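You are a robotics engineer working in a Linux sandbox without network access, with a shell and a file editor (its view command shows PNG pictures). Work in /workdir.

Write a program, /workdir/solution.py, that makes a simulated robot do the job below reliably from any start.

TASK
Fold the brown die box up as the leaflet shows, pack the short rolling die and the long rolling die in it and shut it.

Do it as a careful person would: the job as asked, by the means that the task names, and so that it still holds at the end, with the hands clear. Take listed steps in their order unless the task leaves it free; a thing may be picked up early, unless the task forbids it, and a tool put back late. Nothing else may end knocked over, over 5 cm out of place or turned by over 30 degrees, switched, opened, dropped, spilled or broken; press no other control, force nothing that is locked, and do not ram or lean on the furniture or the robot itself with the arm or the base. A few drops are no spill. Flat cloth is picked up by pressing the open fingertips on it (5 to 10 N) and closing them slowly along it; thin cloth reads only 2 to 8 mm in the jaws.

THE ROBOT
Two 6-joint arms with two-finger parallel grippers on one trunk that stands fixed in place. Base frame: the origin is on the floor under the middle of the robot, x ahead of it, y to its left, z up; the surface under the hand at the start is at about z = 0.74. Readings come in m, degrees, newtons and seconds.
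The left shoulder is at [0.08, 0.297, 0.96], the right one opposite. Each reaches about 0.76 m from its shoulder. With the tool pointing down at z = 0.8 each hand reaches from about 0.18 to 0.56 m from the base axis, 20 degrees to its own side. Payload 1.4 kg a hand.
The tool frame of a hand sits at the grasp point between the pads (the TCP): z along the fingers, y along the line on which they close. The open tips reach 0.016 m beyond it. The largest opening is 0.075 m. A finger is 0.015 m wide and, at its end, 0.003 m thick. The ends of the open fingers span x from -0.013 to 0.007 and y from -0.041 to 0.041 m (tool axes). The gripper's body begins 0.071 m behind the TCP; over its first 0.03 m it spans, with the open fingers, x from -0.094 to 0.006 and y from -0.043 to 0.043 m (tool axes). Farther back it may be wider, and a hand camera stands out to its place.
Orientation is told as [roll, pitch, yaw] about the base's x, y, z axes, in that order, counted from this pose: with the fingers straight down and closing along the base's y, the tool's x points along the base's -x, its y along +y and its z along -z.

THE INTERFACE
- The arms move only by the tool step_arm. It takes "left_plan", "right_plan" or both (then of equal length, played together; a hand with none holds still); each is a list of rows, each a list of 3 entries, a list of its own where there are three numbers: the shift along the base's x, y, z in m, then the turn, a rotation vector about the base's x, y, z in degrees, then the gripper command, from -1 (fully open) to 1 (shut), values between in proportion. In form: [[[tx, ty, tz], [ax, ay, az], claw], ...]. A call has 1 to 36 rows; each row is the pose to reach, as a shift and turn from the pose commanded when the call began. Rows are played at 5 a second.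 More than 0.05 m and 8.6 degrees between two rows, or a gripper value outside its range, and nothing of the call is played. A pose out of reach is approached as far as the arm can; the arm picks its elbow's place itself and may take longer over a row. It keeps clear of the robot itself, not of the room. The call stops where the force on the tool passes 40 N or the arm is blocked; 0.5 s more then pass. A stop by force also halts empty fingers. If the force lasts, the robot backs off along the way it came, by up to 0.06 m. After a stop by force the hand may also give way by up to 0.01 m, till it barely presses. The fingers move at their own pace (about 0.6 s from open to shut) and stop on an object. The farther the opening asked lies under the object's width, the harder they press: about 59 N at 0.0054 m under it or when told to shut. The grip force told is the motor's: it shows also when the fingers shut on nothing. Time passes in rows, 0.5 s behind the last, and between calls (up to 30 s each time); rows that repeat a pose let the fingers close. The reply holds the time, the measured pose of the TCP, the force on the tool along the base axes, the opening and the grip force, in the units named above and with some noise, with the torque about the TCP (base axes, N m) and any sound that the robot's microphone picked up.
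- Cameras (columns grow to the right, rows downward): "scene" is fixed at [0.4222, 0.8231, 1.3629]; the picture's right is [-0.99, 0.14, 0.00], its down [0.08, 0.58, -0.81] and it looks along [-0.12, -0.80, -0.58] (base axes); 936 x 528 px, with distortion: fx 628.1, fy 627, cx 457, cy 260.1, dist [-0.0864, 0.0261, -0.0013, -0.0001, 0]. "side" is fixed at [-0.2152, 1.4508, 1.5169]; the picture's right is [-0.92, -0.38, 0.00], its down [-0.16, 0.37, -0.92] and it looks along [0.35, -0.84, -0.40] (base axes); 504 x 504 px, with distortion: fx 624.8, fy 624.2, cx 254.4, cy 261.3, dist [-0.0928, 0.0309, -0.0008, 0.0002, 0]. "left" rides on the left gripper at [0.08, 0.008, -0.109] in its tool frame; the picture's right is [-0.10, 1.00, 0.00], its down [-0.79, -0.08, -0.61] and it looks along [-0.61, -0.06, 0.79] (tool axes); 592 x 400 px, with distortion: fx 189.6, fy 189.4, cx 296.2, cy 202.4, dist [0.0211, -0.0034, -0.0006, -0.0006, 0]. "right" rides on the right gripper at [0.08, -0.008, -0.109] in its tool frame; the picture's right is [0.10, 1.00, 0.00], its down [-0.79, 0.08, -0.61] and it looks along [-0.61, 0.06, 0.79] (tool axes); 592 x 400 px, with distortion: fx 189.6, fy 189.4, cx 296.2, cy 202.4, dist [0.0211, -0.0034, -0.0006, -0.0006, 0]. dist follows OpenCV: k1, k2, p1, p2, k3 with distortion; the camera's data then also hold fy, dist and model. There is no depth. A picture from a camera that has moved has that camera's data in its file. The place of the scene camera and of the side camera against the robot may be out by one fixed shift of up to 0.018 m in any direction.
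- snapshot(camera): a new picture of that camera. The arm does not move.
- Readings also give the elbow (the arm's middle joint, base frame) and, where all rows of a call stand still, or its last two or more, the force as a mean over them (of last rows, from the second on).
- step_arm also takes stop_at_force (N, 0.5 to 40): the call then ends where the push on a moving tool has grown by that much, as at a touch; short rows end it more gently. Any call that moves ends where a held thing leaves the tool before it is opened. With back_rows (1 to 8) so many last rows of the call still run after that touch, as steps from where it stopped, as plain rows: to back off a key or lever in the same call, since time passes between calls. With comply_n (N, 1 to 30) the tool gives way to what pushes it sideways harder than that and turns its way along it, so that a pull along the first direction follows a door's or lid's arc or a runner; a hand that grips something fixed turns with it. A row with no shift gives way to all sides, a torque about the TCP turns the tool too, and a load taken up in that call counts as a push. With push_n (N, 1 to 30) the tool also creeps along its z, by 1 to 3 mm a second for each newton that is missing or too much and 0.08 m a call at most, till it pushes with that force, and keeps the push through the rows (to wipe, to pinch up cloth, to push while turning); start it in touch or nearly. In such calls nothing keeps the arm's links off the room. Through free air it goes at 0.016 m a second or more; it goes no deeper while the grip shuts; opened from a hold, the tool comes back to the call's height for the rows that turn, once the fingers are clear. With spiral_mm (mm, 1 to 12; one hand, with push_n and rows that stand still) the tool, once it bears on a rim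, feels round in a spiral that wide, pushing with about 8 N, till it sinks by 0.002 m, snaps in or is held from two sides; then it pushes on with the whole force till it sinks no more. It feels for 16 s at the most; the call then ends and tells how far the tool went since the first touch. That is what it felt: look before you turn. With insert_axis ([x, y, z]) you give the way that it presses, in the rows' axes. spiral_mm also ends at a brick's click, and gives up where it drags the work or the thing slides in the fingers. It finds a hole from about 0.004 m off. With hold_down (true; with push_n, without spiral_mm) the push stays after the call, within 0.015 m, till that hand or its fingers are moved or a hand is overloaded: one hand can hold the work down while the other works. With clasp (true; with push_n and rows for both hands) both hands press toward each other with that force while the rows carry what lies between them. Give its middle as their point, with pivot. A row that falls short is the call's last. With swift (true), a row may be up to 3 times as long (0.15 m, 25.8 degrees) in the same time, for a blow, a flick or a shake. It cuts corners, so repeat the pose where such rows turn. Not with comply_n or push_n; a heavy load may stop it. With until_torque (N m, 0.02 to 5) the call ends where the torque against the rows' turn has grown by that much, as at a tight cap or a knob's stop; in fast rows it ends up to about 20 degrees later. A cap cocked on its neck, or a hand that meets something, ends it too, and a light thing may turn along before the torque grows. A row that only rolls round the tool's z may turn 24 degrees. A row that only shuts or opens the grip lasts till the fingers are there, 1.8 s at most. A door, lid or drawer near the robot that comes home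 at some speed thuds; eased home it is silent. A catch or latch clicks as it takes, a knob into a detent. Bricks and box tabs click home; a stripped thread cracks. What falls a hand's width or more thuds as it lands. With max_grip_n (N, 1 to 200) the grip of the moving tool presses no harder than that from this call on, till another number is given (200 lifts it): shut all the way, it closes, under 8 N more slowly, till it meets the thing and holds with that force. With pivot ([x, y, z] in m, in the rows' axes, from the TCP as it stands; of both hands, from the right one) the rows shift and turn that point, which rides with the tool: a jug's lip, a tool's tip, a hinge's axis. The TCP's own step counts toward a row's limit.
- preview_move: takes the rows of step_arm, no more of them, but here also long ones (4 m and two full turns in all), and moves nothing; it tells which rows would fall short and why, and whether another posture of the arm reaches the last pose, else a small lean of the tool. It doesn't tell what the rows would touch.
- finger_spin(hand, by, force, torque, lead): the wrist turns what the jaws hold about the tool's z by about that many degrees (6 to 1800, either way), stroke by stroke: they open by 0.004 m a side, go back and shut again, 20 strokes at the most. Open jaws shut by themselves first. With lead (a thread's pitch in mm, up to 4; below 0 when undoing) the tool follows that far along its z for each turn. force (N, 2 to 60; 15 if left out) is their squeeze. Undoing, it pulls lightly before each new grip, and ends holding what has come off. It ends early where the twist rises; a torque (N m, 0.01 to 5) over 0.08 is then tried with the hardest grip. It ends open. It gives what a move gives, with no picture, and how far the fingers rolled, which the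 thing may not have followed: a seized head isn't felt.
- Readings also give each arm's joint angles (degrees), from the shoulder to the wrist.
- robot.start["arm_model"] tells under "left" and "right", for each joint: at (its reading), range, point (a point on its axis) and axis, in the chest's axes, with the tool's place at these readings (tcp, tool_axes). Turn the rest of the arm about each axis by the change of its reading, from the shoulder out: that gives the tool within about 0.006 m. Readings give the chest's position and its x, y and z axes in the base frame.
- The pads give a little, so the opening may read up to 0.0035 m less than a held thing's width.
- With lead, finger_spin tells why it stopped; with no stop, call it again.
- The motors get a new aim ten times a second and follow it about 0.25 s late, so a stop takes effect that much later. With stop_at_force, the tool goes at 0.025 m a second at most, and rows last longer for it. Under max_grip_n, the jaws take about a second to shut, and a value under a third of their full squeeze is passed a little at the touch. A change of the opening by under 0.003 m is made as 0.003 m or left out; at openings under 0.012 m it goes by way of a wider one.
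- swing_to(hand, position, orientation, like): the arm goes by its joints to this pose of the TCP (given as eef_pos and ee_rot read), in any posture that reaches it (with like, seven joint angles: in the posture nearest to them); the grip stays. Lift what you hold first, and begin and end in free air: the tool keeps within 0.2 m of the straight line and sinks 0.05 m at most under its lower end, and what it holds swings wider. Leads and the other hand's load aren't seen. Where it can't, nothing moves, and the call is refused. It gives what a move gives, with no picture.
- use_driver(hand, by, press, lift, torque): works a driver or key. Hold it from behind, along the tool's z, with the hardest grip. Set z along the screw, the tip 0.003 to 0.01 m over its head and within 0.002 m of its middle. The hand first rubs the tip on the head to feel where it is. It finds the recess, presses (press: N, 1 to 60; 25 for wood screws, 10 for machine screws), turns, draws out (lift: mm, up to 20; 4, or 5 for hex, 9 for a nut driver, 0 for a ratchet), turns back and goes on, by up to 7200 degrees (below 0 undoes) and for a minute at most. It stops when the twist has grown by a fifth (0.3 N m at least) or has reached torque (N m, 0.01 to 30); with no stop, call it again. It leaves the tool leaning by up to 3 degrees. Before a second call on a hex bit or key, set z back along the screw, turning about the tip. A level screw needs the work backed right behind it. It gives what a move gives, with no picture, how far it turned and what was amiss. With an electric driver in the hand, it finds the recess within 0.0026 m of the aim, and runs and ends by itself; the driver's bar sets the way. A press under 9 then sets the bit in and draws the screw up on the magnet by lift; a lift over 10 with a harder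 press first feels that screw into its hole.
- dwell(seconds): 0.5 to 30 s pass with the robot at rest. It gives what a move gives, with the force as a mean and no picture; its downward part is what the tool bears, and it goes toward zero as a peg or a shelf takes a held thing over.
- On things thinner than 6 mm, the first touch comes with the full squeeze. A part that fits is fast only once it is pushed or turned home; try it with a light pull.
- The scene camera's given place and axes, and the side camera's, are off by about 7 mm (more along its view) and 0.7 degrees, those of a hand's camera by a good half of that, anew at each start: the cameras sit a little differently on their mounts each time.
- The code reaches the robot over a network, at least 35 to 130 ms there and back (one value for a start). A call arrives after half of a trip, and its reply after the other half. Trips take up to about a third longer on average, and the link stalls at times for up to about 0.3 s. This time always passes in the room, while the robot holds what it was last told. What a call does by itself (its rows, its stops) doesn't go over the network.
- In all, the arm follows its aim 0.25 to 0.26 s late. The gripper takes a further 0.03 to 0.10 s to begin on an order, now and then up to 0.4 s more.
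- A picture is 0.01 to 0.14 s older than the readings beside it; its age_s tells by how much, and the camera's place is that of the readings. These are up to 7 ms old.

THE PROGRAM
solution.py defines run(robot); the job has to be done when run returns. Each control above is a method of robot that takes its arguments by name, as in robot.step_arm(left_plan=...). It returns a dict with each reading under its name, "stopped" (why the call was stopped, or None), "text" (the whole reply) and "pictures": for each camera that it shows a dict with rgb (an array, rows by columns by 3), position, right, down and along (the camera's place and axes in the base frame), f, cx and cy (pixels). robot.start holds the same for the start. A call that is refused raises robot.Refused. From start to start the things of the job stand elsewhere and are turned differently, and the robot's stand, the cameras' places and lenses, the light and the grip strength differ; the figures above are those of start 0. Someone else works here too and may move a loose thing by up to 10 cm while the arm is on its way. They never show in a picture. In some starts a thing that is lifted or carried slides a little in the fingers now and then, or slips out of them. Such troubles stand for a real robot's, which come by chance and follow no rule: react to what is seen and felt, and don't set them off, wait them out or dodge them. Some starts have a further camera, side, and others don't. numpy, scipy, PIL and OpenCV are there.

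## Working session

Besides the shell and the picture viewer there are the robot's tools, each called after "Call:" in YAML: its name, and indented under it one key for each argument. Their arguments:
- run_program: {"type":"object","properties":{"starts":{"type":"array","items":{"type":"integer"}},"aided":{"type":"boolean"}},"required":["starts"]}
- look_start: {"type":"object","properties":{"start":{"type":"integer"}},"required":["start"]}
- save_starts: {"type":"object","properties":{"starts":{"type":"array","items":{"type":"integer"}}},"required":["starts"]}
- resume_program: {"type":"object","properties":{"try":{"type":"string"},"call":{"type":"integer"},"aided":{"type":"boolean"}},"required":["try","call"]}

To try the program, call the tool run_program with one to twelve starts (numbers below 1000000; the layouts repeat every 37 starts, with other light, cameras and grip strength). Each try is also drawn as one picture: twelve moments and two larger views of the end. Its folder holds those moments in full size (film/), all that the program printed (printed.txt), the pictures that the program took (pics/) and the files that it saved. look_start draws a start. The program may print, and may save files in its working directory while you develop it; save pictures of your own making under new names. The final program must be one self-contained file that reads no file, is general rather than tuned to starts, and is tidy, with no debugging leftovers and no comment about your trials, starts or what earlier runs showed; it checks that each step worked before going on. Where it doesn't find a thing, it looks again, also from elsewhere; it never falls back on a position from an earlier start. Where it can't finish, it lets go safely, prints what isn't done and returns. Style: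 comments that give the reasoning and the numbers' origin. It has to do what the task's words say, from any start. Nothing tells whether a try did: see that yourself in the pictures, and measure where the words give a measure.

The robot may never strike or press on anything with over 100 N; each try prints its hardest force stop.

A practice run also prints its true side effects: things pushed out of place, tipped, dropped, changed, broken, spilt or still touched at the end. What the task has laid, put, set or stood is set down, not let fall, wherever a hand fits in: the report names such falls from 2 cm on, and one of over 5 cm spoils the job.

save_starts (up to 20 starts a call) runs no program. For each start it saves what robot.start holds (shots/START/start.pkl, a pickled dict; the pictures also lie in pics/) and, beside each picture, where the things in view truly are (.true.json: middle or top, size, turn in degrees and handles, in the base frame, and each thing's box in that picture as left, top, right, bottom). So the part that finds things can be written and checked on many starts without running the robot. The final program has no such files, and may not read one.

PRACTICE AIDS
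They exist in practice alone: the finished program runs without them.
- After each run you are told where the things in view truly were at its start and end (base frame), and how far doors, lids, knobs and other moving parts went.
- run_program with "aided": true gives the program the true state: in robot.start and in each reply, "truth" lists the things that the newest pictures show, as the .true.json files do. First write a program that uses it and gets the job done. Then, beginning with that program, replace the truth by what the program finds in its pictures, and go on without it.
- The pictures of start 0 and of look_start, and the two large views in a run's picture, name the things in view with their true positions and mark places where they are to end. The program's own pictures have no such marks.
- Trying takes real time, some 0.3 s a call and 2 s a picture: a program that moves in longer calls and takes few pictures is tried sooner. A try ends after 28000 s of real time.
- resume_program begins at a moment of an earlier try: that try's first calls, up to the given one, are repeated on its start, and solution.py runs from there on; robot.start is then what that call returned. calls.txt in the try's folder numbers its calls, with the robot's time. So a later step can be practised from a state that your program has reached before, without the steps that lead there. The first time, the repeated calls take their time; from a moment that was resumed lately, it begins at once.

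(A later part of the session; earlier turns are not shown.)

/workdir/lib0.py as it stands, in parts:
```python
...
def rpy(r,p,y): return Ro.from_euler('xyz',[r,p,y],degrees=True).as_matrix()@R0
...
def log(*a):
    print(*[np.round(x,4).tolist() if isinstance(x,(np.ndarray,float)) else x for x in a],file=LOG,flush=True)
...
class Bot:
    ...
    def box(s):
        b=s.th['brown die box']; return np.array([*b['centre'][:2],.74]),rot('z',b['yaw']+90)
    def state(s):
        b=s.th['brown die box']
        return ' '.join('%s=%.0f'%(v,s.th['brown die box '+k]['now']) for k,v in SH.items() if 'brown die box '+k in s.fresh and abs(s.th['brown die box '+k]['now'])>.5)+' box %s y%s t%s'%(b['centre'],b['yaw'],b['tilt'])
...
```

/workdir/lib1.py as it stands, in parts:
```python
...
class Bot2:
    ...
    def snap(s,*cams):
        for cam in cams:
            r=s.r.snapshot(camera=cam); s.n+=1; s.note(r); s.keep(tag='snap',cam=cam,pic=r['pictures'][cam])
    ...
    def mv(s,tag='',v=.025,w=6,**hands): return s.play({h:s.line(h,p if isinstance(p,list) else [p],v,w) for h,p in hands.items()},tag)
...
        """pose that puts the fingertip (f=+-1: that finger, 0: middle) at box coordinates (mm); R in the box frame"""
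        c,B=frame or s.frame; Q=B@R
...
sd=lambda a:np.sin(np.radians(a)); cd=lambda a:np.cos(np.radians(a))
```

```bash
cd /workdir && ls && cat lib0.py && cat lib1.py && cat e1.py && cat mk.py && cat last.sh
```

```text
a1.py
a2.py
cam.py
e1.py
fit0.py
geo.py
last.sh
lay.py
lib0.py
lib1.py
mk.py
mont.py
pics
runs
shots
solution.py
start0
tips.py
top.py
v
import numpy as np, re, json, pickle
from scipy.spatial.transform import Rotation as Ro
R0=np.diag([-1.,1,-1]); SG={'left':1,'right':-1}
def rot(ax,deg):
    ax=np.eye(3)['xyz'.index(ax)] if isinstance(ax,str) else np.asarray(ax,float)/np.linalg.norm(ax)
    return Ro.from_rotvec(ax*np.radians(deg)).as_matrix()
def rpy(r,p,y): return Ro.from_euler('xyz',[r,p,y],degrees=True).as_matrix()@R0
def rv(R): return Ro.from_matrix(R).as_rotvec(degrees=True)
def ik(h,p,R):
    """joint angles (deg; j1, j2, j3, j4, j5-90, j6) and margin (deg)"""
    x,z=R[:,0],R[:,2]; W=np.asarray(p)-.1663*z-.044*x-[.06,.3*SG[h],.96]
    a=np.arctan2(W[1],W[0]); e=np.array([np.cos(a),np.sin(a),0]); n=np.array([-e[1],e[0],0])
    d=np.array([z@e,z[2]]); j5=np.degrees(np.arctan2(z@n,np.hypot(*d))); d/=np.hypot(*d)
    P=np.array([W@e-.02,W[2]])-.074*d; L=np.hypot(*P); c=(L*L-.264**2-.2522**2)/(2*.264*.2522)
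    if c>1: return None,-(L-.5162)*1000-1
    b=np.arccos(max(c,-1)); j2=np.degrees(np.arctan2(P[0],P[1])-np.arctan2(.2522*np.sin(b),.264+.2522*np.cos(b)))
    j3=np.degrees(b)+13.76; j4=(np.degrees(np.arctan2(-d[1],d[0]))-j2-j3+90+180)%360-180
    x0=-np.cross(d[0]*e+d[1]*np.array([0,0,1.]),n)
    j6=np.degrees(np.arctan2(np.cross(x0,x)@z,x0@x))
    q=np.array([np.degrees(a),j2,j3,j4,j5,j6])
    return q,min(118-j2,j2+88,175-j3,j3-13.76,88-abs(j4),88-abs(j5),118-abs(j6))
LOG=open('log.txt','w') if __name__!='lib0' else None
def log(*a):
    print(*[np.round(x,4).tolist() if isinstance(x,(np.ndarray,float)) else x for x in a],file=LOG,flush=True)
SH={'left side':'Ls','right side':'Rs','left front ear':'Lf','right front ear':'Rf','left back ear':'Lb','right back ear':'Rb','front wall':'F','wall top':'T','inner wall':'I','back wall':'B','lid':'Lid','left lid wing':'Lw','right lid wing':'Rw','lid flap':'Fl'}
class Bot:
    def __init__(s,robot,cmd=None):
        s.r=robot; s.last=robot.start; s.th={}; s.n=0; s.rec=[]; s.note(robot.start)
        s.cmd={h:[*s.meas(h),1-2*s.last[h+'_finger_gap']/.075 if s.last[h+'_gripper_force']<5 else 1] for h in SG}
        for h in SG: s.cmd[h][2]=float(np.clip(s.cmd[h][2],-1,1))
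        if cmd: s.cmd=cmd
    def note(s,r):
        for t in r.get('truth',[]): s.th[t['name']]=t
        s.fresh={t['name'] for t in r.get('truth',[])}
    def meas(s,h): return np.array(s.last[h+'_eef_pos']),rpy(*s.last[h+'_ee_rot'])
    def box(s):
        b=s.th['brown die box']; return np.array([*b['centre'][:2],.74]),rot('z',b['yaw']+90)
    def state(s):
        b=s.th['brown die box']
        return ' '.join('%s=%.0f'%(v,s.th['brown die box '+k]['now']) for k,v in SH.items() if 'brown die box '+k in s.fresh and abs(s.th['brown die box '+k]['now'])>.5)+' box %s y%s t%s'%(b['centre'],b['yaw'],b['tilt'])
    def snap(s,cam):
        r=s.r.snapshot(camera=cam); s.n+=1; s.note(r); s.rec.append(dict(n=s.n,tag='snap',cam=cam,pic=r['pictures'][cam],truth=r.get('truth'),r={k:v for k,v in s.last.items() if k not in('pictures','text')},cmd={h:list(v) for h,v in s.cmd.items()})); pickle.dump(s.rec,open('rec.pkl','wb')); return r['pictures'][cam]
    def play(s,paths,tag='',**kw):
        """paths: hand -> list of (p,R,g) rows"""
        n=max(len(v) for v in paths.values())
        for k in range(0,n,36):
            rows={h:[v[min(i,len(v)-1)] for i in range(k,min(n,k+36))] for h,v in paths.items()}
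            a={h+'_plan':[[(p-s.cmd[h][0]).tolist(),rv(R@s.cmd[h][1].T).tolist(),float(g)] for p,R,g in v] for h,v in rows.items()}
            r=s.r.step_arm(**a,**kw); s.n+=1; s.last=r; s.note(r)
            m=re.search(r'row (\d+)',r['stopped'] or '')
            for h,v in rows.items():
                if m:
                    i=int(m.group(1))-1; A=s.cmd[h] if i==0 else v[i-1]; B=v[i]; d=B[0]-A[0]
                    t=np.clip((s.meas(h)[0]-A[0])@d/max(d@d,1e-12),0,1)
                    s.cmd[h]=[A[0]+t*d,Ro.from_rotvec(t*rv(B[1]@A[1].T),degrees=True).as_matrix()@A[1],B[2]]
                else: s.cmd[h]=list(v[-1])
            s.rec.append(dict(n=s.n,tag=tag,cmd={h:list(v) for h,v in s.cmd.items()},rows=rows,r={k:v for k,v in r.items() if k not in('pictures','text')})); pickle.dump(s.rec,open('rec.pkl','wb'))
            extra=[l for l in r['text'].split('\n') if l and not re.match('left|right|chest|t:',l)]
            log(s.n,tag,*[x for h in paths for x in (h[0],'e',np.round((s.meas(h)[0]-s.cmd[h][0])*1000,1),'z%.4f'%s.meas(h)[0][2],'F',r[h+'_wrist_force'])],s.state() if s.th else '',[e[:70] for e in extra] or '')
            if r['stopped']: return r
        return r
    def line(s,h,pts,v=.03,w=8):
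        """pts: list of (p,R,g), None keeps; v m per row"""
        out=[]; A=s.cmd[h]
        for B in pts:
            B=[A[i] if B[i] is None else B[i] for i in range(3)]; B[0]=np.asarray(B[0],float)
            d=rv(B[1]@A[1].T); n=int(max(1,np.ceil(np.linalg.norm(B[0]-A[0])/v-1e-6),np.ceil(np.linalg.norm(d)/w)))
            for i in range(1,n+1):
                t=i/n; out.append((A[0]+t*(B[0]-A[0]),Ro.from_rotvec(t*d,degrees=True).as_matrix()@A[1],B[2]))
            A=B
        m=min(ik(h,p,R)[1] for p,R,g in out)
        if m<2: log('  MARGIN',h,round(m,1))
        return out
    def go(s,h,p=None,R=None,g=None,v=.03,w=8,tag='',**kw): return s.play({h:s.line(h,[(p,R,g)],v,w)},tag,**kw)
    def save(s): pickle.dump((s.cmd,s.n),open('state.pkl','wb'))

def fk(h,q):
    a,j2,j3,j4,j5,j6=q; A=rot('z',a); p=np.array([.06,.3*SG[h],.96])+A@[.02,0,0]
    A=A@rot('y',j2); p=p+A@[0,0,.264]; A=A@rot('y',j3-90); p=p+A@[.245,0,.06]; A=A@rot('y',j4); p=p+A@[.074,0,0]
    A=A@rot('z',j5)@rot('x',j6); R=A@np.array([[0,0,1.],[0,1,0],[-1,0,0]])
    return p+R@[.044,0,.1663],R
def qmeas(h,r):
    j=r[h+'_joint angles']; s=SG[h]
    return np.array([-s*j[0],j[1],j[3],j[4],s*(j[5]-90),-s*j[6]])
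def jac(h,q):
    a,j2,j3,j4,j5,j6=q; A=rot('z',a); o=[np.array([.06,.3*SG[h],.96])]; ax=[A[:,2]]; p=o[0]+A@[.02,0,0]
    o.append(p);ax.append(A[:,1]); A=A@rot('y',j2); p=p+A@[0,0,.264]; o.append(p);ax.append(A[:,1]); A=A@rot('y',j3-90); p=p+A@[.245,0,.06]; o.append(p);ax.append(A[:,1]); A=A@rot('y',j4); p=p+A@[.074,0,0]
    o.append(p);ax.append(A[:,2]); A=A@rot('z',j5); o.append(p);ax.append(A[:,0]); return np.array(o),np.array(ax)
KP=np.array([80,80,80,10,10,10.])
FR=np.array([.25,.9,.6,.6,.6,.45])+np.array([.15,.05,.05,.1,0,0])
CAL={'left':(np.array([0.74,2.09,-0.4,1.07,-0.63,-2.06]),np.array([1.08,-3.21,-12.06])-[4.5,-2.8,-5.1]),'right':(np.array([-0.65,2.44,-1.24,1.54,1.93,-0.45]),np.array([-3.59,-2.55,-1.89])-[-.5,-1.1,4.8])}
class Bot2:
    def __init__(s,robot):
        s.r=robot; s.last=robot.start; s.th={}; s.n=0; s.rec=[]
        s.cmd={h:list(s.meas(h)) for h in SG}; s.des={h:[*s.true(h),-1,np.zeros(3)] for h in SG}; s.sg={h:np.zeros(6) for h in SG}; s.q={h:s.qm(h) for h in SG}
        if STATE: s.cmd,s.des,s.sg,s.q,s.n,s.th=pickle.loads(STATE)
        s.note(robot.start)
    note,meas,box,state=Bot.note,Bot.meas,Bot.box,Bot.state
    def qm(s,h):
        q=ik(h,*s.meas(h))[0]; return qmeas(h,s.last) if q is None else q
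    def true(s,h):
        p,R=fk(h,s.qm(h)+CAL[h][0]); return p+R@CAL[h][1]/1000,R
    def qof(s,h,p,R):
        q,m=ik(h,p-R@CAL[h][1]/1000,R)
        if q is None or m<0: raise Exception(('reach',h,p,m,q))
        return q-CAL[h][0]
    def keep(s,**k):
        s.rec.append(dict(n=s.n,state=pickle.dumps((s.cmd,s.des,s.sg,s.q,s.n,s.th)),cmd={h:list(v) for h,v in s.cmd.items()},true={h:s.true(h) for h in SG},th=dict(s.th),r={k:v for k,v in s.last.items() if k not in('pictures','text')},**k)); pickle.dump(s.rec,open('rec.pkl','wb'))
    def snap(s,*cams):
        for cam in cams:
            r=s.r.snapshot(camera=cam); s.n+=1; s.note(r); s.keep(tag='snap',cam=cam,pic=r['pictures'][cam])
    def play(s,paths,tag='',**kw):
        n=max(len(v) for v in paths.values())
        for k in range(0,n,36):
            a={}
            for h,v in paths.items():
                a[h+'_plan']=[]; P0,R0_=s.cmd[h]
                for i in range(k,min(n,k+36)):
                    p,R,g,F=v[min(i,len(v)-1)]; q=s.qof(h,p,R); s.sg[h]=np.clip(s.sg[h]+(q-s.q[h])/.12,-1,1); s.q[h]=q
                    o,ax=jac(h,q+CAL[h][0]); dF=np.degrees(np.cross(ax,p+R@[-.003,0,.016]-o)@F/KP)
                    P,Q=fk(h,q+s.sg[h]*FR+dF); a[h+'_plan'].append([(P-P0).tolist(),rv(Q@R0_.T).tolist(),float(g)])
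                s.cmd[h]=[P,Q]; s.des[h]=[p,R,g,F]
            r=s.r.step_arm(**a,**kw); s.n+=1; s.last=r; s.note(r); s.keep(tag=tag)
            extra=[l for l in r['text'].split('\n') if l and not re.match('left|right|chest|t:',l)]
            log(s.n,tag,*[x for h in paths for x in (h[0],np.round((s.true(h)[0]-s.des[h][0])*1000).astype(int),'F',np.round(r[h+'_wrist_force']).astype(int))],s.state() if s.th else '',[e[:70] for e in extra] or '')
            if r['stopped']: raise Exception(r['stopped'])
        return r
    def line(s,h,pts,v=.025,w=6):
        out=[]; A=s.des[h]
        for B in pts:
            B=[A[i] if B[i] is None else B[i] for i in range(4)]; B[0]=np.asarray(B[0],float)
            d=rv(B[1]@A[1].T); n=int(max(1,np.ceil(np.linalg.norm(B[0]-A[0])/v-1e-6),np.ceil(np.linalg.norm(d)/w),np.ceil(np.linalg.norm(B[3]-A[3])/2)))
            for i in range(1,n+1):
                t=i/n; out.append((A[0]+t*(B[0]-A[0]),Ro.from_rotvec(t*d,degrees=True).as_matrix()@A[1],B[2],A[3]+t*(B[3]-A[3])))
            A=B
        return out
    def mv(s,tag='',v=.025,w=6,**hands): return s.play({h:s.line(h,p if isinstance(p,list) else [p],v,w) for h,p in hands.items()},tag)
    def T(s,u,v,w,R,g=1,f=0,F=(0,0,0),frame=None):
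        """pose that puts the fingertip (f=+-1: that finger, 0: middle) at box coordinates (mm); R in the box frame"""
        c,B=frame or s.frame; Q=B@R
        return (c+B@np.array([u,v,w])/1000-Q@[-.003,f*(.0015+.01875*(1-g)),.016],Q,g,B@np.array(F,float))
sd=lambda a:np.sin(np.radians(a)); cd=lambda a:np.cos(np.radians(a))
def run(robot):
    b=Bot2(robot); b.frame=b.box(); T=b.T
    Rr=rpy(25,0,0)
    b.mv(right=T(0,-50,30,Rr),left=T(0,140,30,rpy(0,0,0),-1,1))
    b.mv('down',.005,right=[T(0,-50,3,Rr),T(0,-50,0,Rr,F=(0,0,-20))])
    for f,tilt in ((4,15),(4,0),(4,52),(8,52),(8,35),(8,15),(8,0),(12,15),(12,35)):
        b.frame=b.box(); log('TRY',f,tilt)
        L=lambda v,w,F=(0,0,0): T(0,v,w,rpy(-tilt,0,0),-1,1,F)
        b.mv('down',.008,left=[L(138,20),L(138,0),L(138,0,(0,0,-1.5))])
        b.mv('slide',.003,left=[L(129,0,(0,-2,-1.5)),L(129,0,(0,-f,-1))],right=T(0,-50,0,Rr,F=(0,f/2,-20)))
        for a in (2,4,7,11,16):
            r=52.5; b.mv('a%d'%a,.003,left=L(76.5+r*cd(a),r*sd(a),(0,-f*cd(a),-f*sd(a))))
        b.snap('left')
        if b.th['brown die box left side']['now']>10: break
        b.mv('up',left=[L(125,25),L(138,25)],right=T(0,-50,0,Rr,F=(0,0,-20)))
import sys,pickle,glob
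st=None
if len(sys.argv)>2:
    d=glob.glob('runs/%03d_*'%int(sys.argv[2]))[0]; rec=pickle.load(open(d+'/rec.pkl','rb'))
    r=rec[-1] if len(sys.argv)<4 else [r for r in rec if r['n']==int(sys.argv[3])][0]; st=r['state']; print(d,r['n'],r['tag'])
open('solution.py','w').write('STATE=%r\n'%st+open('lib0.py').read()+open('lib1.py').read()+open(sys.argv[1]).read())
R=$(ls -d runs/* | tail -1); echo $R; cat $R/log.txt; grep -A12 Traceback $R/printed.txt | tail -3
```

View /workdir/start0/pics/000_scene.png

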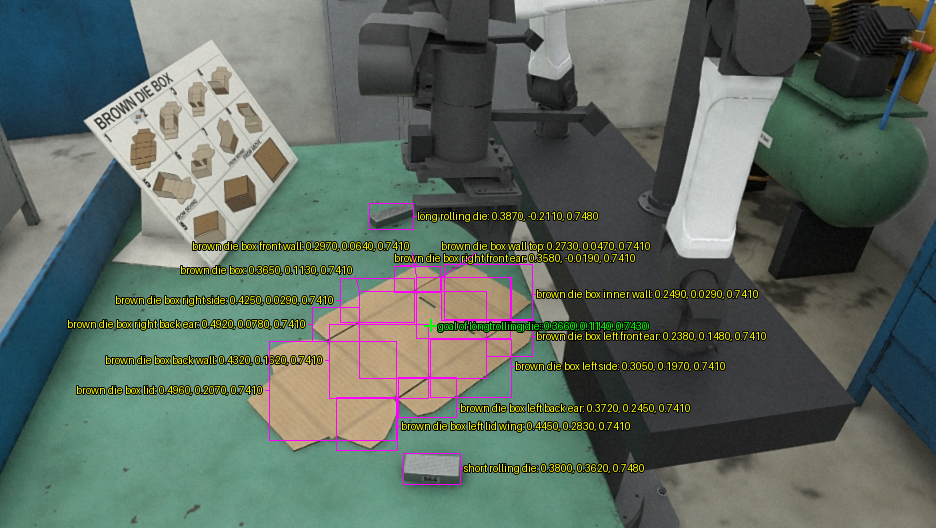

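```bash
cd /workdir && cat > e2.py <<'EOF'
def run(robot):
    b=Bot2(robot); b.frame=b.box(); T=b.T
    Rr=rpy(25,0,0)
    b.mv(right=T(0,-50,30,Rr),left=T(0,140,30,rpy(0,0,0),-1,1))
    b.mv('down',.005,right=[T(0,-50,3,Rr),T(0,-50,0,Rr,F=(0,0,-20))])
    ang=lambda: b.th['brown die box left side']['now']
    for f,tilt in ((10,12),(13,8),(10,20)):
        b.frame=b.box(); log('TRY',f,tilt)
        L=lambda v,w,F=(0,0,0): T(0,v,w,rpy(-tilt,0,0),-1,1,F)
        b.mv('down',.008,left=[L(138,20),L(138,0),L(138,0,(0,0,-1.5))])
        b.mv('slide',.003,left=[L(129,0,(0,-2,-1.5)),L(129,0,(0,-f,-1))],right=T(0,-50,0,Rr,F=(0,f/2,-20)))
        for a in (2,5,10,15,20,30,40,50,60):
            t=min(3,a*.4); r=52.5; ff=f if a<35 else f*.6
            b.mv('a%d'%a,.003,left=L(76.5+r*cd(a),r*sd(a),(0,-ff*cd(a)-t*sd(a),-ff*sd(a)+t*cd(a))))
            if a>=15 and ang()<4: break
        b.snap('left')
        if ang()>30: break
        b.mv('up',left=[L(125,35),L(138,35)],right=T(0,-50,0,Rr,F=(0,0,-20)))
    b.mv('off',.005,left=[L(112,45),L(125,40),L(125,25)],right=T(0,-50,0,Rr,F=(0,0,-20)))
    for a in (70,90,105,120,135):
        r=42
        b.mv('p%d'%a,.004,left=[L(76.5+r*cd(x)+2,r*sd(x)) for x in np.linspace(a-40,a,5)][:-1]+[L(76.5+r*cd(a)+2,r*sd(a),(0,-3*sd(a),3*cd(a)))])
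        b.snap('left')
        b.mv('back',.004,left=[L(76.5+r*cd(x)+2,r*sd(x)) for x in np.linspace(a,a-50,6)])
    robot.dwell(seconds=5); b.snap('left'); log(b.state())
EOF
python3 mk.py e2.py
```

```text
(no output)
```

Call:
run_program:
  starts: [22]
  aided: true

```text
start 22: the program crashed; ended at 30 s after 19 calls; force stops 0; side effects: none; picture: runs/011_start22/film.png
truly, at the start (base frame, m): brown die box middle [0.362, -0.063, 0.741], turned -86.0 degrees; short rolling die middle [0.464, 0.232, 0.748], turned -105.0 degrees; brown die box inside top [0.364, -0.063, 0.743], turned -86.0 degrees; long rolling die middle [0.285, -0.327, 0.748], turned -23.0 degrees; brown die box left side middle [0.355, 0.04, 0.741], turned to -0.0 degrees (shut 90.0, open 0.0); brown die box left front ear middle [0.272, 0.033, 0.741], turned to -0.0 degrees (shut 90.0, open 0.0); brown die box left back ear middle [0.437, 0.046, 0.741], turned to 0.0 degrees (shut 90.0, open 0.0); brown die box front wall middle [0.279, -0.07, 0.741], turned to -0.0 degrees (shut 90.0, open 0.0); brown die box right front ear middle [0.288, -0.172, 0.741], turned to -0.0 degrees (shut 90.0, open 0.0); brown die box right side middle [0.37, -0.166, 0.741], turned to -0.0 degrees (shut 90.0, open 0.0); brown die box wall top middle [0.25, -0.072, 0.741], turned to -0.0 degrees (shut 90.0, open 0.0); brown die box back wall middle [0.446, -0.057, 0.741], turned to -0.0 degrees (shut 90.0, open 0.0); brown die box left lid wing middle [0.519, 0.039, 0.741], turned to 0.0 degrees (shut 90.0, open 0.0); brown die box inner wall middle [0.22, -0.074, 0.741], turned to -0.0 degrees (shut 90.0, open 0.0); brown die box right back ear middle [0.453, -0.16,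 0.741], turned to 0.0 degrees (shut 90.0, open 0.0); brown die box lid middle [0.523, -0.051, 0.741], turned to -0.0 degrees (shut 90.0, open 0.0)
truly, at the end (base frame, m): brown die box middle [0.363, -0.063, 0.742], turned -86.0 degrees; short rolling die middle [0.464, 0.232, 0.748], turned -105.0 degrees; brown die box inside top [0.364, -0.063, 0.743], turned -86.0 degrees; long rolling die middle [0.285, -0.327, 0.748], turned -23.0 degrees; brown die box left side middle [0.355, 0.04, 0.745], turned to 6.7 degrees (shut 90.0, open 0.0); brown die box right side middle [0.37, -0.166, 0.742], turned to 0.1 degrees (shut 90.0, open 0.0); brown die box left back ear middle [0.437, 0.045, 0.745], turned to 0.0 degrees (shut 90.0, open 0.0); brown die box left front ear middle [0.273, 0.033, 0.745], turned to -0.0 degrees (shut 90.0, open 0.0); brown die box right front ear middle [0.288, -0.172, 0.742], turned to 0.0 degrees (shut 90.0, open 0.0); brown die box front wall middle [0.28, -0.069, 0.742], turned to 0.0 degrees (shut 90.0, open 0.0); brown die box right back ear middle [0.452, -0.16, 0.742], turned to 0.1 degrees (shut 90.0, open 0.0); brown die box back wall middle [0.446, -0.057, 0.742], turned to 0.0 degrees (shut 90.0, open 0.0); brown die box wall top middle [0.25, -0.071, 0.742], turned to -0.0 degrees (shut 90.0, open 0.0); brown die box inner wall middle [0.22, -0.074, 0.742], turned to -0.0 degrees (shut 90.0, open 0.0); brown die box left lid wing middle [0.519, 0.039, 0.742], turned to -0.0 degrees (shut 90.0, open 0.0); brown die box right lid wing middle [0.533, -0.142, 0.742], turned to -0.0 degrees (shut 90.0, open 0.0)
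truly, parts that move: brown die box left side turns from 90 (shut) to 0 (open) degrees: -0 at the start, -0 to 22.1 on the way, 6.7 at the end; brown die box left front ear turns from 90 (shut) to 0 (open) degrees: -0 at the start, -0 to -0 on the way, -0 at the end; brown die box left back ear turns from 90 (shut) to 0 (open) degrees: 0 at the start, 0 to 0 on the way, 0 at the end; brown die box front wall turns from 90 (shut) to 0 (open) degrees: -0 at the start, -0 to -0 on the way, 0 at the end; brown die box right front ear turns from 90 (shut) to 0 (open) degrees: -0 at the start, -0 to -0 on the way, 0 at the end; brown die box right side turns from 90 (shut) to 0 (open) degrees: -0 at the start, -0 to 0.1 on the way, 0.1 at the end; brown die box wall top turns from 90 (shut) to 0 (open) degrees: -0 at the start, -0 to -0 on the way, -0 at the end; brown die box back wall turns from 90 (shut) to 0 (open) degrees: -0 at the start, -0 to 0.1 on the way, 0 at the end
Traceback (most recent call last):
  File "solution.py", line 157, in run
    b.mv('a%d'%a,.003,left=L(76.5+r*cd(a),r*sd(a),(0,-ff*cd(a)-t*sd(a),-ff*sd(a)+t*cd(a))))
    ~~~~^^^^^^^^^^^^^^^^^^^^^^^^^^^^^^^^^^^^^^^^^^^^^^^^^^^^^^^^^^^^^^^^^^^^^^^^^^^^^^^^^^^
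  File "solution.py", line 138, in mv
    def mv(s,tag='',v=.025,w=6,**hands): return s.play({h:s.line(h,p if isinstance(p,list) else [p],v,w) for h,p in hands.items()},tag)
                                                ~~~~~~^^^^^^^^^^^^^^^^^^^^^^^^^^^^^^^^^^^^^^^^^^^^^^^^^^^^^^^^^^^^^^^^^^^^^^^^^^^^^^^^^
  File "solution.py", line 127, in play
    if r['stopped']: raise Exception(r['stopped'])
                     ^^^^^^^^^^^^^^^^^^^^^^^^^^^^^
Exception: stopped in row 1 (left hand): the arm was blocked (hand on something outside); the commanded pose is now the measured one
```

```bash
cd /workdir && sh last.sh
```

```text
runs/011_start22
1  r [-6, 0, 0] F [-4, -1, 3] l [0, -3, 0] F [-4, 4, 1]  box [0.362, -0.063, 0.741] y-86.0 t0 
2 down r [-7, -1, -3] F [0, -1, 23]  box [0.362, -0.063, 0.741] y-86.0 t0 
TRY 10 12
3 down l [0, 1, -2] F [-2, 0, 6]  box [0.362, -0.063, 0.741] y-86.0 t0 
4 slide l [1, -6, -1] F [2, 7, 2] r [-7, 1, -3] F [3, -5, 23]  box [0.362, -0.063, 0.741] y-86.0 t0 
5 a2 l [2, -6, -1] F [-1, 9, -5]  box [0.362, -0.063, 0.741] y-86.0 t0 
6 a5 l [2, -6, 2] F [2, 7, -3] Ls=6 box [0.362, -0.063, 0.741] y-86.0 t0 
7 a10 l [2, -6, 1] F [-1, 10, -4] Ls=10 box [0.362, -0.063, 0.741] y-86.0 t0 
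8 a15 l [2, -5, -1] F [0, 11, -3] Ls=13 box [0.362, -0.063, 0.741] y-86.0 t0 
9 a20 l [2, -5, -2] F [2, 9, -3] Ls=16 box [0.363, -0.063, 0.741] y-86.0 t0 
10 a30 l [1, -3, -6] F [0, 9, -3] Ls=22 box [0.362, -0.063, 0.741] y-86.0 t0 
11 a40 l [10, -30, 10] F [5, -4, -3] Ls=5 box [0.362, -0.063, 0.741] y-86.0 t0 
12 a50 l [8, -29, 8] F [0, 2, -2] Ls=5 box [0.362, -0.063, 0.741] y-86.0 t0 
13 a60 l [6, -24, 0] F [-3, 4, 1] Ls=5 box [0.362, -0.063, 0.741] y-86.0 t0 
15 up l [-2, -1, 0] F [3, -3, -2] r [-7, -1, -3] F [2, -1, 21] Ls=5 box [0.362, -0.063, 0.741] y-86.0 t0 
TRY 13 8
16 down l [-3, 0, -3] F [-4, 4, 6] Ls=5 box [0.362, -0.063, 0.741] y-86.0 t0 
17 slide l [1, -7, -1] F [-4, 13, 1] r [-7, 1, -3] F [-1, -7, 21] Ls=5 box [0.362, -0.063, 0.741] y-86.0 t0 
18 a2 l [2, -7, 0] F [-2, 13, -4] Ls=6 box [0.362, -0.063, 0.741] y-86.0 t0 
19 a5 l [-1, 3, 0] F [0, 0, 0] Ls=7 box [0.363, -0.063, 0.742] y-86.0 t0 ['stops so far: 1', 'stopped in row 1 (left hand): the arm was blocked (hand on something o']
                                                ~~~~~~^^^^^^^^^^^^^^^^^^^^^^^^^^^^^^^^^^^^^^^^^^^^^^^^^^^^^^^^^^^^^^^^^^^^^^^^^^^^^^^^^
  File "solution.py", line 127, in play
    if r['stopped']: raise Exception(r['stopped'])
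```

```bash
cd /workdir && cat > e2.py <<'EOF'
def run(robot):
    b=Bot2(robot); b.frame=b.box(); T=b.T
    Rr=rpy(25,0,0)
    b.mv(right=T(0,-50,30,Rr),left=T(0,140,30,rpy(0,0,0),-1,1))
    b.mv('down',.005,right=[T(0,-50,3,Rr),T(0,-50,0,Rr,F=(0,0,-20))])
    ang=lambda: b.th['brown die box left side']['now']
    f,tilt=9,12
    L=lambda v,w,F=(0,0,0): T(0,v,w,rpy(-tilt,0,0),-1,1,F)
    b.mv('down',.008,left=[L(138,20),L(138,0),L(138,0,(0,0,-1.5))])
    b.mv('slide',.003,left=[L(127,0,(0,-2,-1.5)),L(125,0,(0,-f,-1))],right=T(0,-50,0,Rr,F=(0,f/2,-20)))
    for a in (5,10,15,20,25,30,35,40,45):
        t=min(4.5,a*.25); r=49; a0=ang()
        b.mv('a%d'%a,.003,left=L(76.5+r*cd(a),r*sd(a)*53/49,(0,-f*cd(a)-t*sd(a),-f*sd(a)+t*cd(a))))
        if ang()<a0-2: break
    b.snap('left')
    b.mv('off',.005,left=[L(130,42),L(145,30)],right=T(0,-50,0,Rr,F=(0,0,-20)))
    tilt=45
    b.mv('under',.005,left=[L(140,10),L(140,0,(0,0,-1))]); b.snap('left')
    b.mv('under',.003,left=[L(120,0,(0,0,-1))]); b.snap('left')
    for a in (30,50,70,90,105,120,135):
        r=42; tilt=max(45-a*.3,15)
        arc=lambda a,t=0: L(76.5+r*cd(a)+2*sd(a),r*sd(a),(0,-t*sd(a),t*cd(a)))
        b.mv('p%d'%a,.004,left=[arc(x,min(4.5,max(0,x-a+40)*.2)) for x in np.linspace(max(a-50,3),a,6)])
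        b.snap('left')
        b.mv('back',.004,left=[arc(x) for x in np.linspace(a,max(a-45,3),6)])
    robot.dwell(seconds=5); b.snap('left'); log(b.state())
EOF
python3 mk.py e2.py
```

```text
(no output)
```

Call:
run_program:
  starts: [22]
  aided: true

```text
start 22: the program ran to its end; ended at 76 s after 42 calls; force stops 0; side effects: die box is still touched; die box left side is still touched; picture: runs/012_start22/film.png
truly, at the start (base frame, m): brown die box middle [0.362, -0.063, 0.741], turned -86.0 degrees; short rolling die middle [0.464, 0.232, 0.748], turned -105.0 degrees; brown die box inside top [0.364, -0.063, 0.743], turned -86.0 degrees; long rolling die middle [0.285, -0.327, 0.748], turned -23.0 degrees; brown die box left side middle [0.355, 0.04, 0.741], turned to -0.0 degrees (shut 90.0, open 0.0); brown die box left front ear middle [0.272, 0.033, 0.741], turned to -0.0 degrees (shut 90.0, open 0.0); brown die box left back ear middle [0.437, 0.046, 0.741], turned to 0.0 degrees (shut 90.0, open 0.0); brown die box front wall middle [0.279, -0.07, 0.741], turned to -0.0 degrees (shut 90.0, open 0.0); brown die box right front ear middle [0.288, -0.172, 0.741], turned to -0.0 degrees (shut 90.0, open 0.0); brown die box right side middle [0.37, -0.166, 0.741], turned to -0.0 degrees (shut 90.0, open 0.0); brown die box wall top middle [0.25, -0.072, 0.741], turned to -0.0 degrees (shut 90.0, open 0.0); brown die box back wall middle [0.446, -0.057, 0.741], turned to -0.0 degrees (shut 90.0, open 0.0); brown die box left lid wing middle [0.519, 0.039, 0.741], turned to 0.0 degrees (shut 90.0, open 0.0); brown die box inner wall middle [0.22, -0.074, 0.741], turned to -0.0 degrees (shut 90.0, open 0.0);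 brown die box right back ear middle [0.453, -0.16, 0.741], turned to 0.0 degrees (shut 90.0, open 0.0); brown die box lid middle [0.523, -0.051, 0.741], turned to -0.0 degrees (shut 90.0, open 0.0)
truly, at the end (base frame, m): brown die box middle [0.362, -0.063, 0.741], turned -86.0 degrees; short rolling die middle [0.464, 0.232, 0.748], turned -105.0 degrees; brown die box inside top [0.364, -0.063, 0.743], turned -86.0 degrees; long rolling die middle [0.285, -0.327, 0.748], turned -23.0 degrees; brown die box left side middle [0.356, 0.018, 0.768], turned to 79.4 degrees (shut 90.0, open 0.0); brown die box right side middle [0.37, -0.166, 0.742], turned to 0.2 degrees (shut 90.0, open 0.0); brown die box right front ear middle [0.288, -0.172, 0.742], turned to 0.0 degrees (shut 90.0, open 0.0); brown die box left front ear middle [0.274, 0.012, 0.768], turned to -0.7 degrees (shut 90.0, open 0.0); brown die box left back ear middle [0.439, 0.024, 0.767], turned to -0.7 degrees (shut 90.0, open 0.0); brown die box right back ear middle [0.452, -0.16, 0.742], turned to 0.1 degrees (shut 90.0, open 0.0); brown die box front wall middle [0.279, -0.07, 0.742], turned to 0.0 degrees (shut 90.0, open 0.0); brown die box back wall middle [0.446, -0.057, 0.741], turned to 0.1 degrees (shut 90.0, open 0.0); brown die box wall top middle [0.25, -0.072, 0.742], turned to -0.0 degrees (shut 90.0, open 0.0); brown die box inner wall middle [0.22, -0.074, 0.742], turned to -0.0 degrees (shut 90.0, open 0.0); brown die box right lid wing middle [0.533, -0.142, 0.742], turned to 0.0 degrees (shut 90.0, open 0.0); brown die box lid middle [0.523, -0.051, 0.742], turned to -0.1 degrees (shut 90.0, open 0.0)
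truly, parts that move: brown die box left side turns from 90 (shut) to 0 (open) degrees: -0 at the start, -0 to 134.6 on the way, 79.4 at the end; brown die box left front ear turns from 90 (shut) to 0 (open) degrees: -0 at the start, -0.8 to -0 on the way, -0.7 at the end; brown die box left back ear turns from 90 (shut) to 0 (open) degrees: 0 at the start, -0.7 to 0 on the way, -0.7 at the end; brown die box front wall turns from 90 (shut) to 0 (open) degrees: -0 at the start, -0 to -0 on the way, 0 at the end; brown die box right front ear turns from 90 (shut) to 0 (open) degrees: -0 at the start, -0 to -0 on the way, 0 at the end; brown die box right side turns from 90 (shut) to 0 (open) degrees: -0 at the start, -0 to 0.2 on the way, 0.2 at the end; brown die box wall top turns from 90 (shut) to 0 (open) degrees: -0 at the start, -0 to -0 on the way, -0 at the end; brown die box back wall turns from 90 (shut) to 0 (open) degrees: -0 at the start, -0 to 0.1 on the way, 0.1 at the end
```

```bash
cd /workdir && sh last.sh
```

```text
runs/012_start22
1  r [-6, 0, 0] F [-1, -2, 3] l [0, -2, 0] F [-4, 3, 1]  box [0.362, -0.063, 0.741] y-86.0 t0 
2 down r [-5, -1, -3] F [-1, -1, 24]  box [0.362, -0.063, 0.741] y-86.0 t0 
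3 down l [-1, 2, -2] F [3, -3, 5]  box [0.362, -0.063, 0.741] y-86.0 t0 
4 slide l [-2, -2, -1] F [-6, 13, 2] r [-5, 1, -3] F [1, -6, 22]  box [0.362, -0.063, 0.741] y-86.0 t0 
5 a5 l [0, -2, -1] F [0, 9, -4] Ls=3 box [0.362, -0.063, 0.741] y-86.0 t0 
6 a10 l [0, -3, 0] F [2, 8, -4] Ls=9 box [0.362, -0.063, 0.741] y-86.0 t0 
7 a15 l [0, -3, 0] F [-2, 9, -3] Ls=14 box [0.362, -0.063, 0.741] y-86.0 t0 
8 a20 l [0, -3, 0] F [0, 10, -3] Ls=19 box [0.362, -0.063, 0.741] y-86.0 t0 
9 a25 l [0, -3, 0] F [-1, 11, -2] Ls=25 box [0.362, -0.063, 0.741] y-86.0 t0 
10 a30 l [0, -3, 0] F [0, 9, -2] Ls=29 box [0.362, -0.063, 0.741] y-86.0 t0 
11 a35 l [0, -4, 1] F [-1, 9, -1] Ls=36 box [0.362, -0.063, 0.741] y-86.0 t0 
12 a40 l [0, -3, 0] F [0, 8, 0] Ls=40 box [0.363, -0.063, 0.741] y-86.0 t0 
13 a45 l [0, -8, 4] F [4, 3, 2] Ls=51 box [0.363, -0.063, 0.741] y-86.0 t0 
15 off l [-2, 1, -3] F [4, -4, 0] r [-5, 0, -3] F [0, 0, 21] Ls=22 box [0.363, -0.063, 0.741] y-86.0 t0 
16 under l [-3, 2, -1] F [-2, 0, 3] Ls=22 box [0.363, -0.063, 0.741] y-86.0 t0 
18 under l [-3, 4, 0] F [-6, 2, 5] Ls=22 box [0.362, -0.063, 0.741] y-86.0 t0 
20 p30 l [4, -9, 8] F [0, 1, -7] Ls=49 box [0.362, -0.063, 0.741] y-86.0 t0 
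22 back l [-2, 1, -3] F [-1, 0, 3] Ls=24 box [0.362, -0.063, 0.741] y-86.0 t0 
23 p50 l [1, -8, 3] F [0, 3, -6] Ls=59 box [0.362, -0.063, 0.741] y-86.0 t0 
25 back l [-2, 1, -2] F [1, 0, 4] Ls=28 box [0.362, -0.063, 0.741] y-86.0 t0 
26 p70 l [-2, -7, 4] F [-5, 7, 1] Ls=76 box [0.363, -0.063, 0.741] y-86.0 t0 
28 back l [-1, 2, -2] F [0, -1, 3] Ls=37 box [0.363, -0.063, 0.741] y-86.0 t0 
29 p90 l [0, -8, 2] F [-5, 7, -1] Ls=96 box [0.363, -0.063, 0.741] y-86.0 t0 
31 back l [0, 2, -2] F [3, -4, 0] Ls=48 box [0.362, -0.063, 0.741] y-86.0 t0 
32 p105 l [0, -10, 2] F [-5, 7, 0] Ls=111 box [0.362, -0.063, 0.741] y-86.0 t0 
34 back l [0, 3, -2] F [4, -4, -2] Ls=57 box [0.362, -0.063, 0.741] y-86.0 t0 
35 p120 l [-2, -5, 2] F [-4, 7, 2] Ls=120 box [0.362, -0.063, 0.741] y-86.0 t0 
37 back l [-1, 2, -4] F [4, -5, -1] Ls=69 box [0.362, -0.063, 0.741] y-86.0 t0 
38 p135 l [-2, -4, -1] F [-5, 6, 3] Ls=135 Lf=-1 Lb=-1 box [0.362, -0.063, 0.741] y-86.0 t0 
40 back l [-1, 4, -4] F [4, -4, -2] Ls=80 Lf=-1 Lb=-1 box [0.362, -0.063, 0.741] y-86.0 t0 
Ls=79 Lf=-1 Lb=-1 box [0.362, -0.063, 0.741] y-86.0 t0
```

```bash
cd /workdir && tail -4 runs/012_start22/calls.txt && ls runs/012_start22/pics | tail -30 | tr '\n' ' '
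```

```text
39 67.0 s snapshot
40 70.3 s step_arm
41 75.9 s dwell
42 76.0 s snapshot
000_left.json 000_left.png 000_right.json 000_right.png 000_scene.json 000_scene.png 000_side.json 000_side.png 017_left.json 017_left.png 021_left.json 021_left.png 023_left.json 023_left.png 026_left.json 026_left.png 030_left.json 030_left.png 034_left.json 034_left.png 038_left.json 038_left.png 042_left.json 042_left.png 046_left.json 046_left.png 050_left.json 050_left.png 054_left.json 054_left.png 
```

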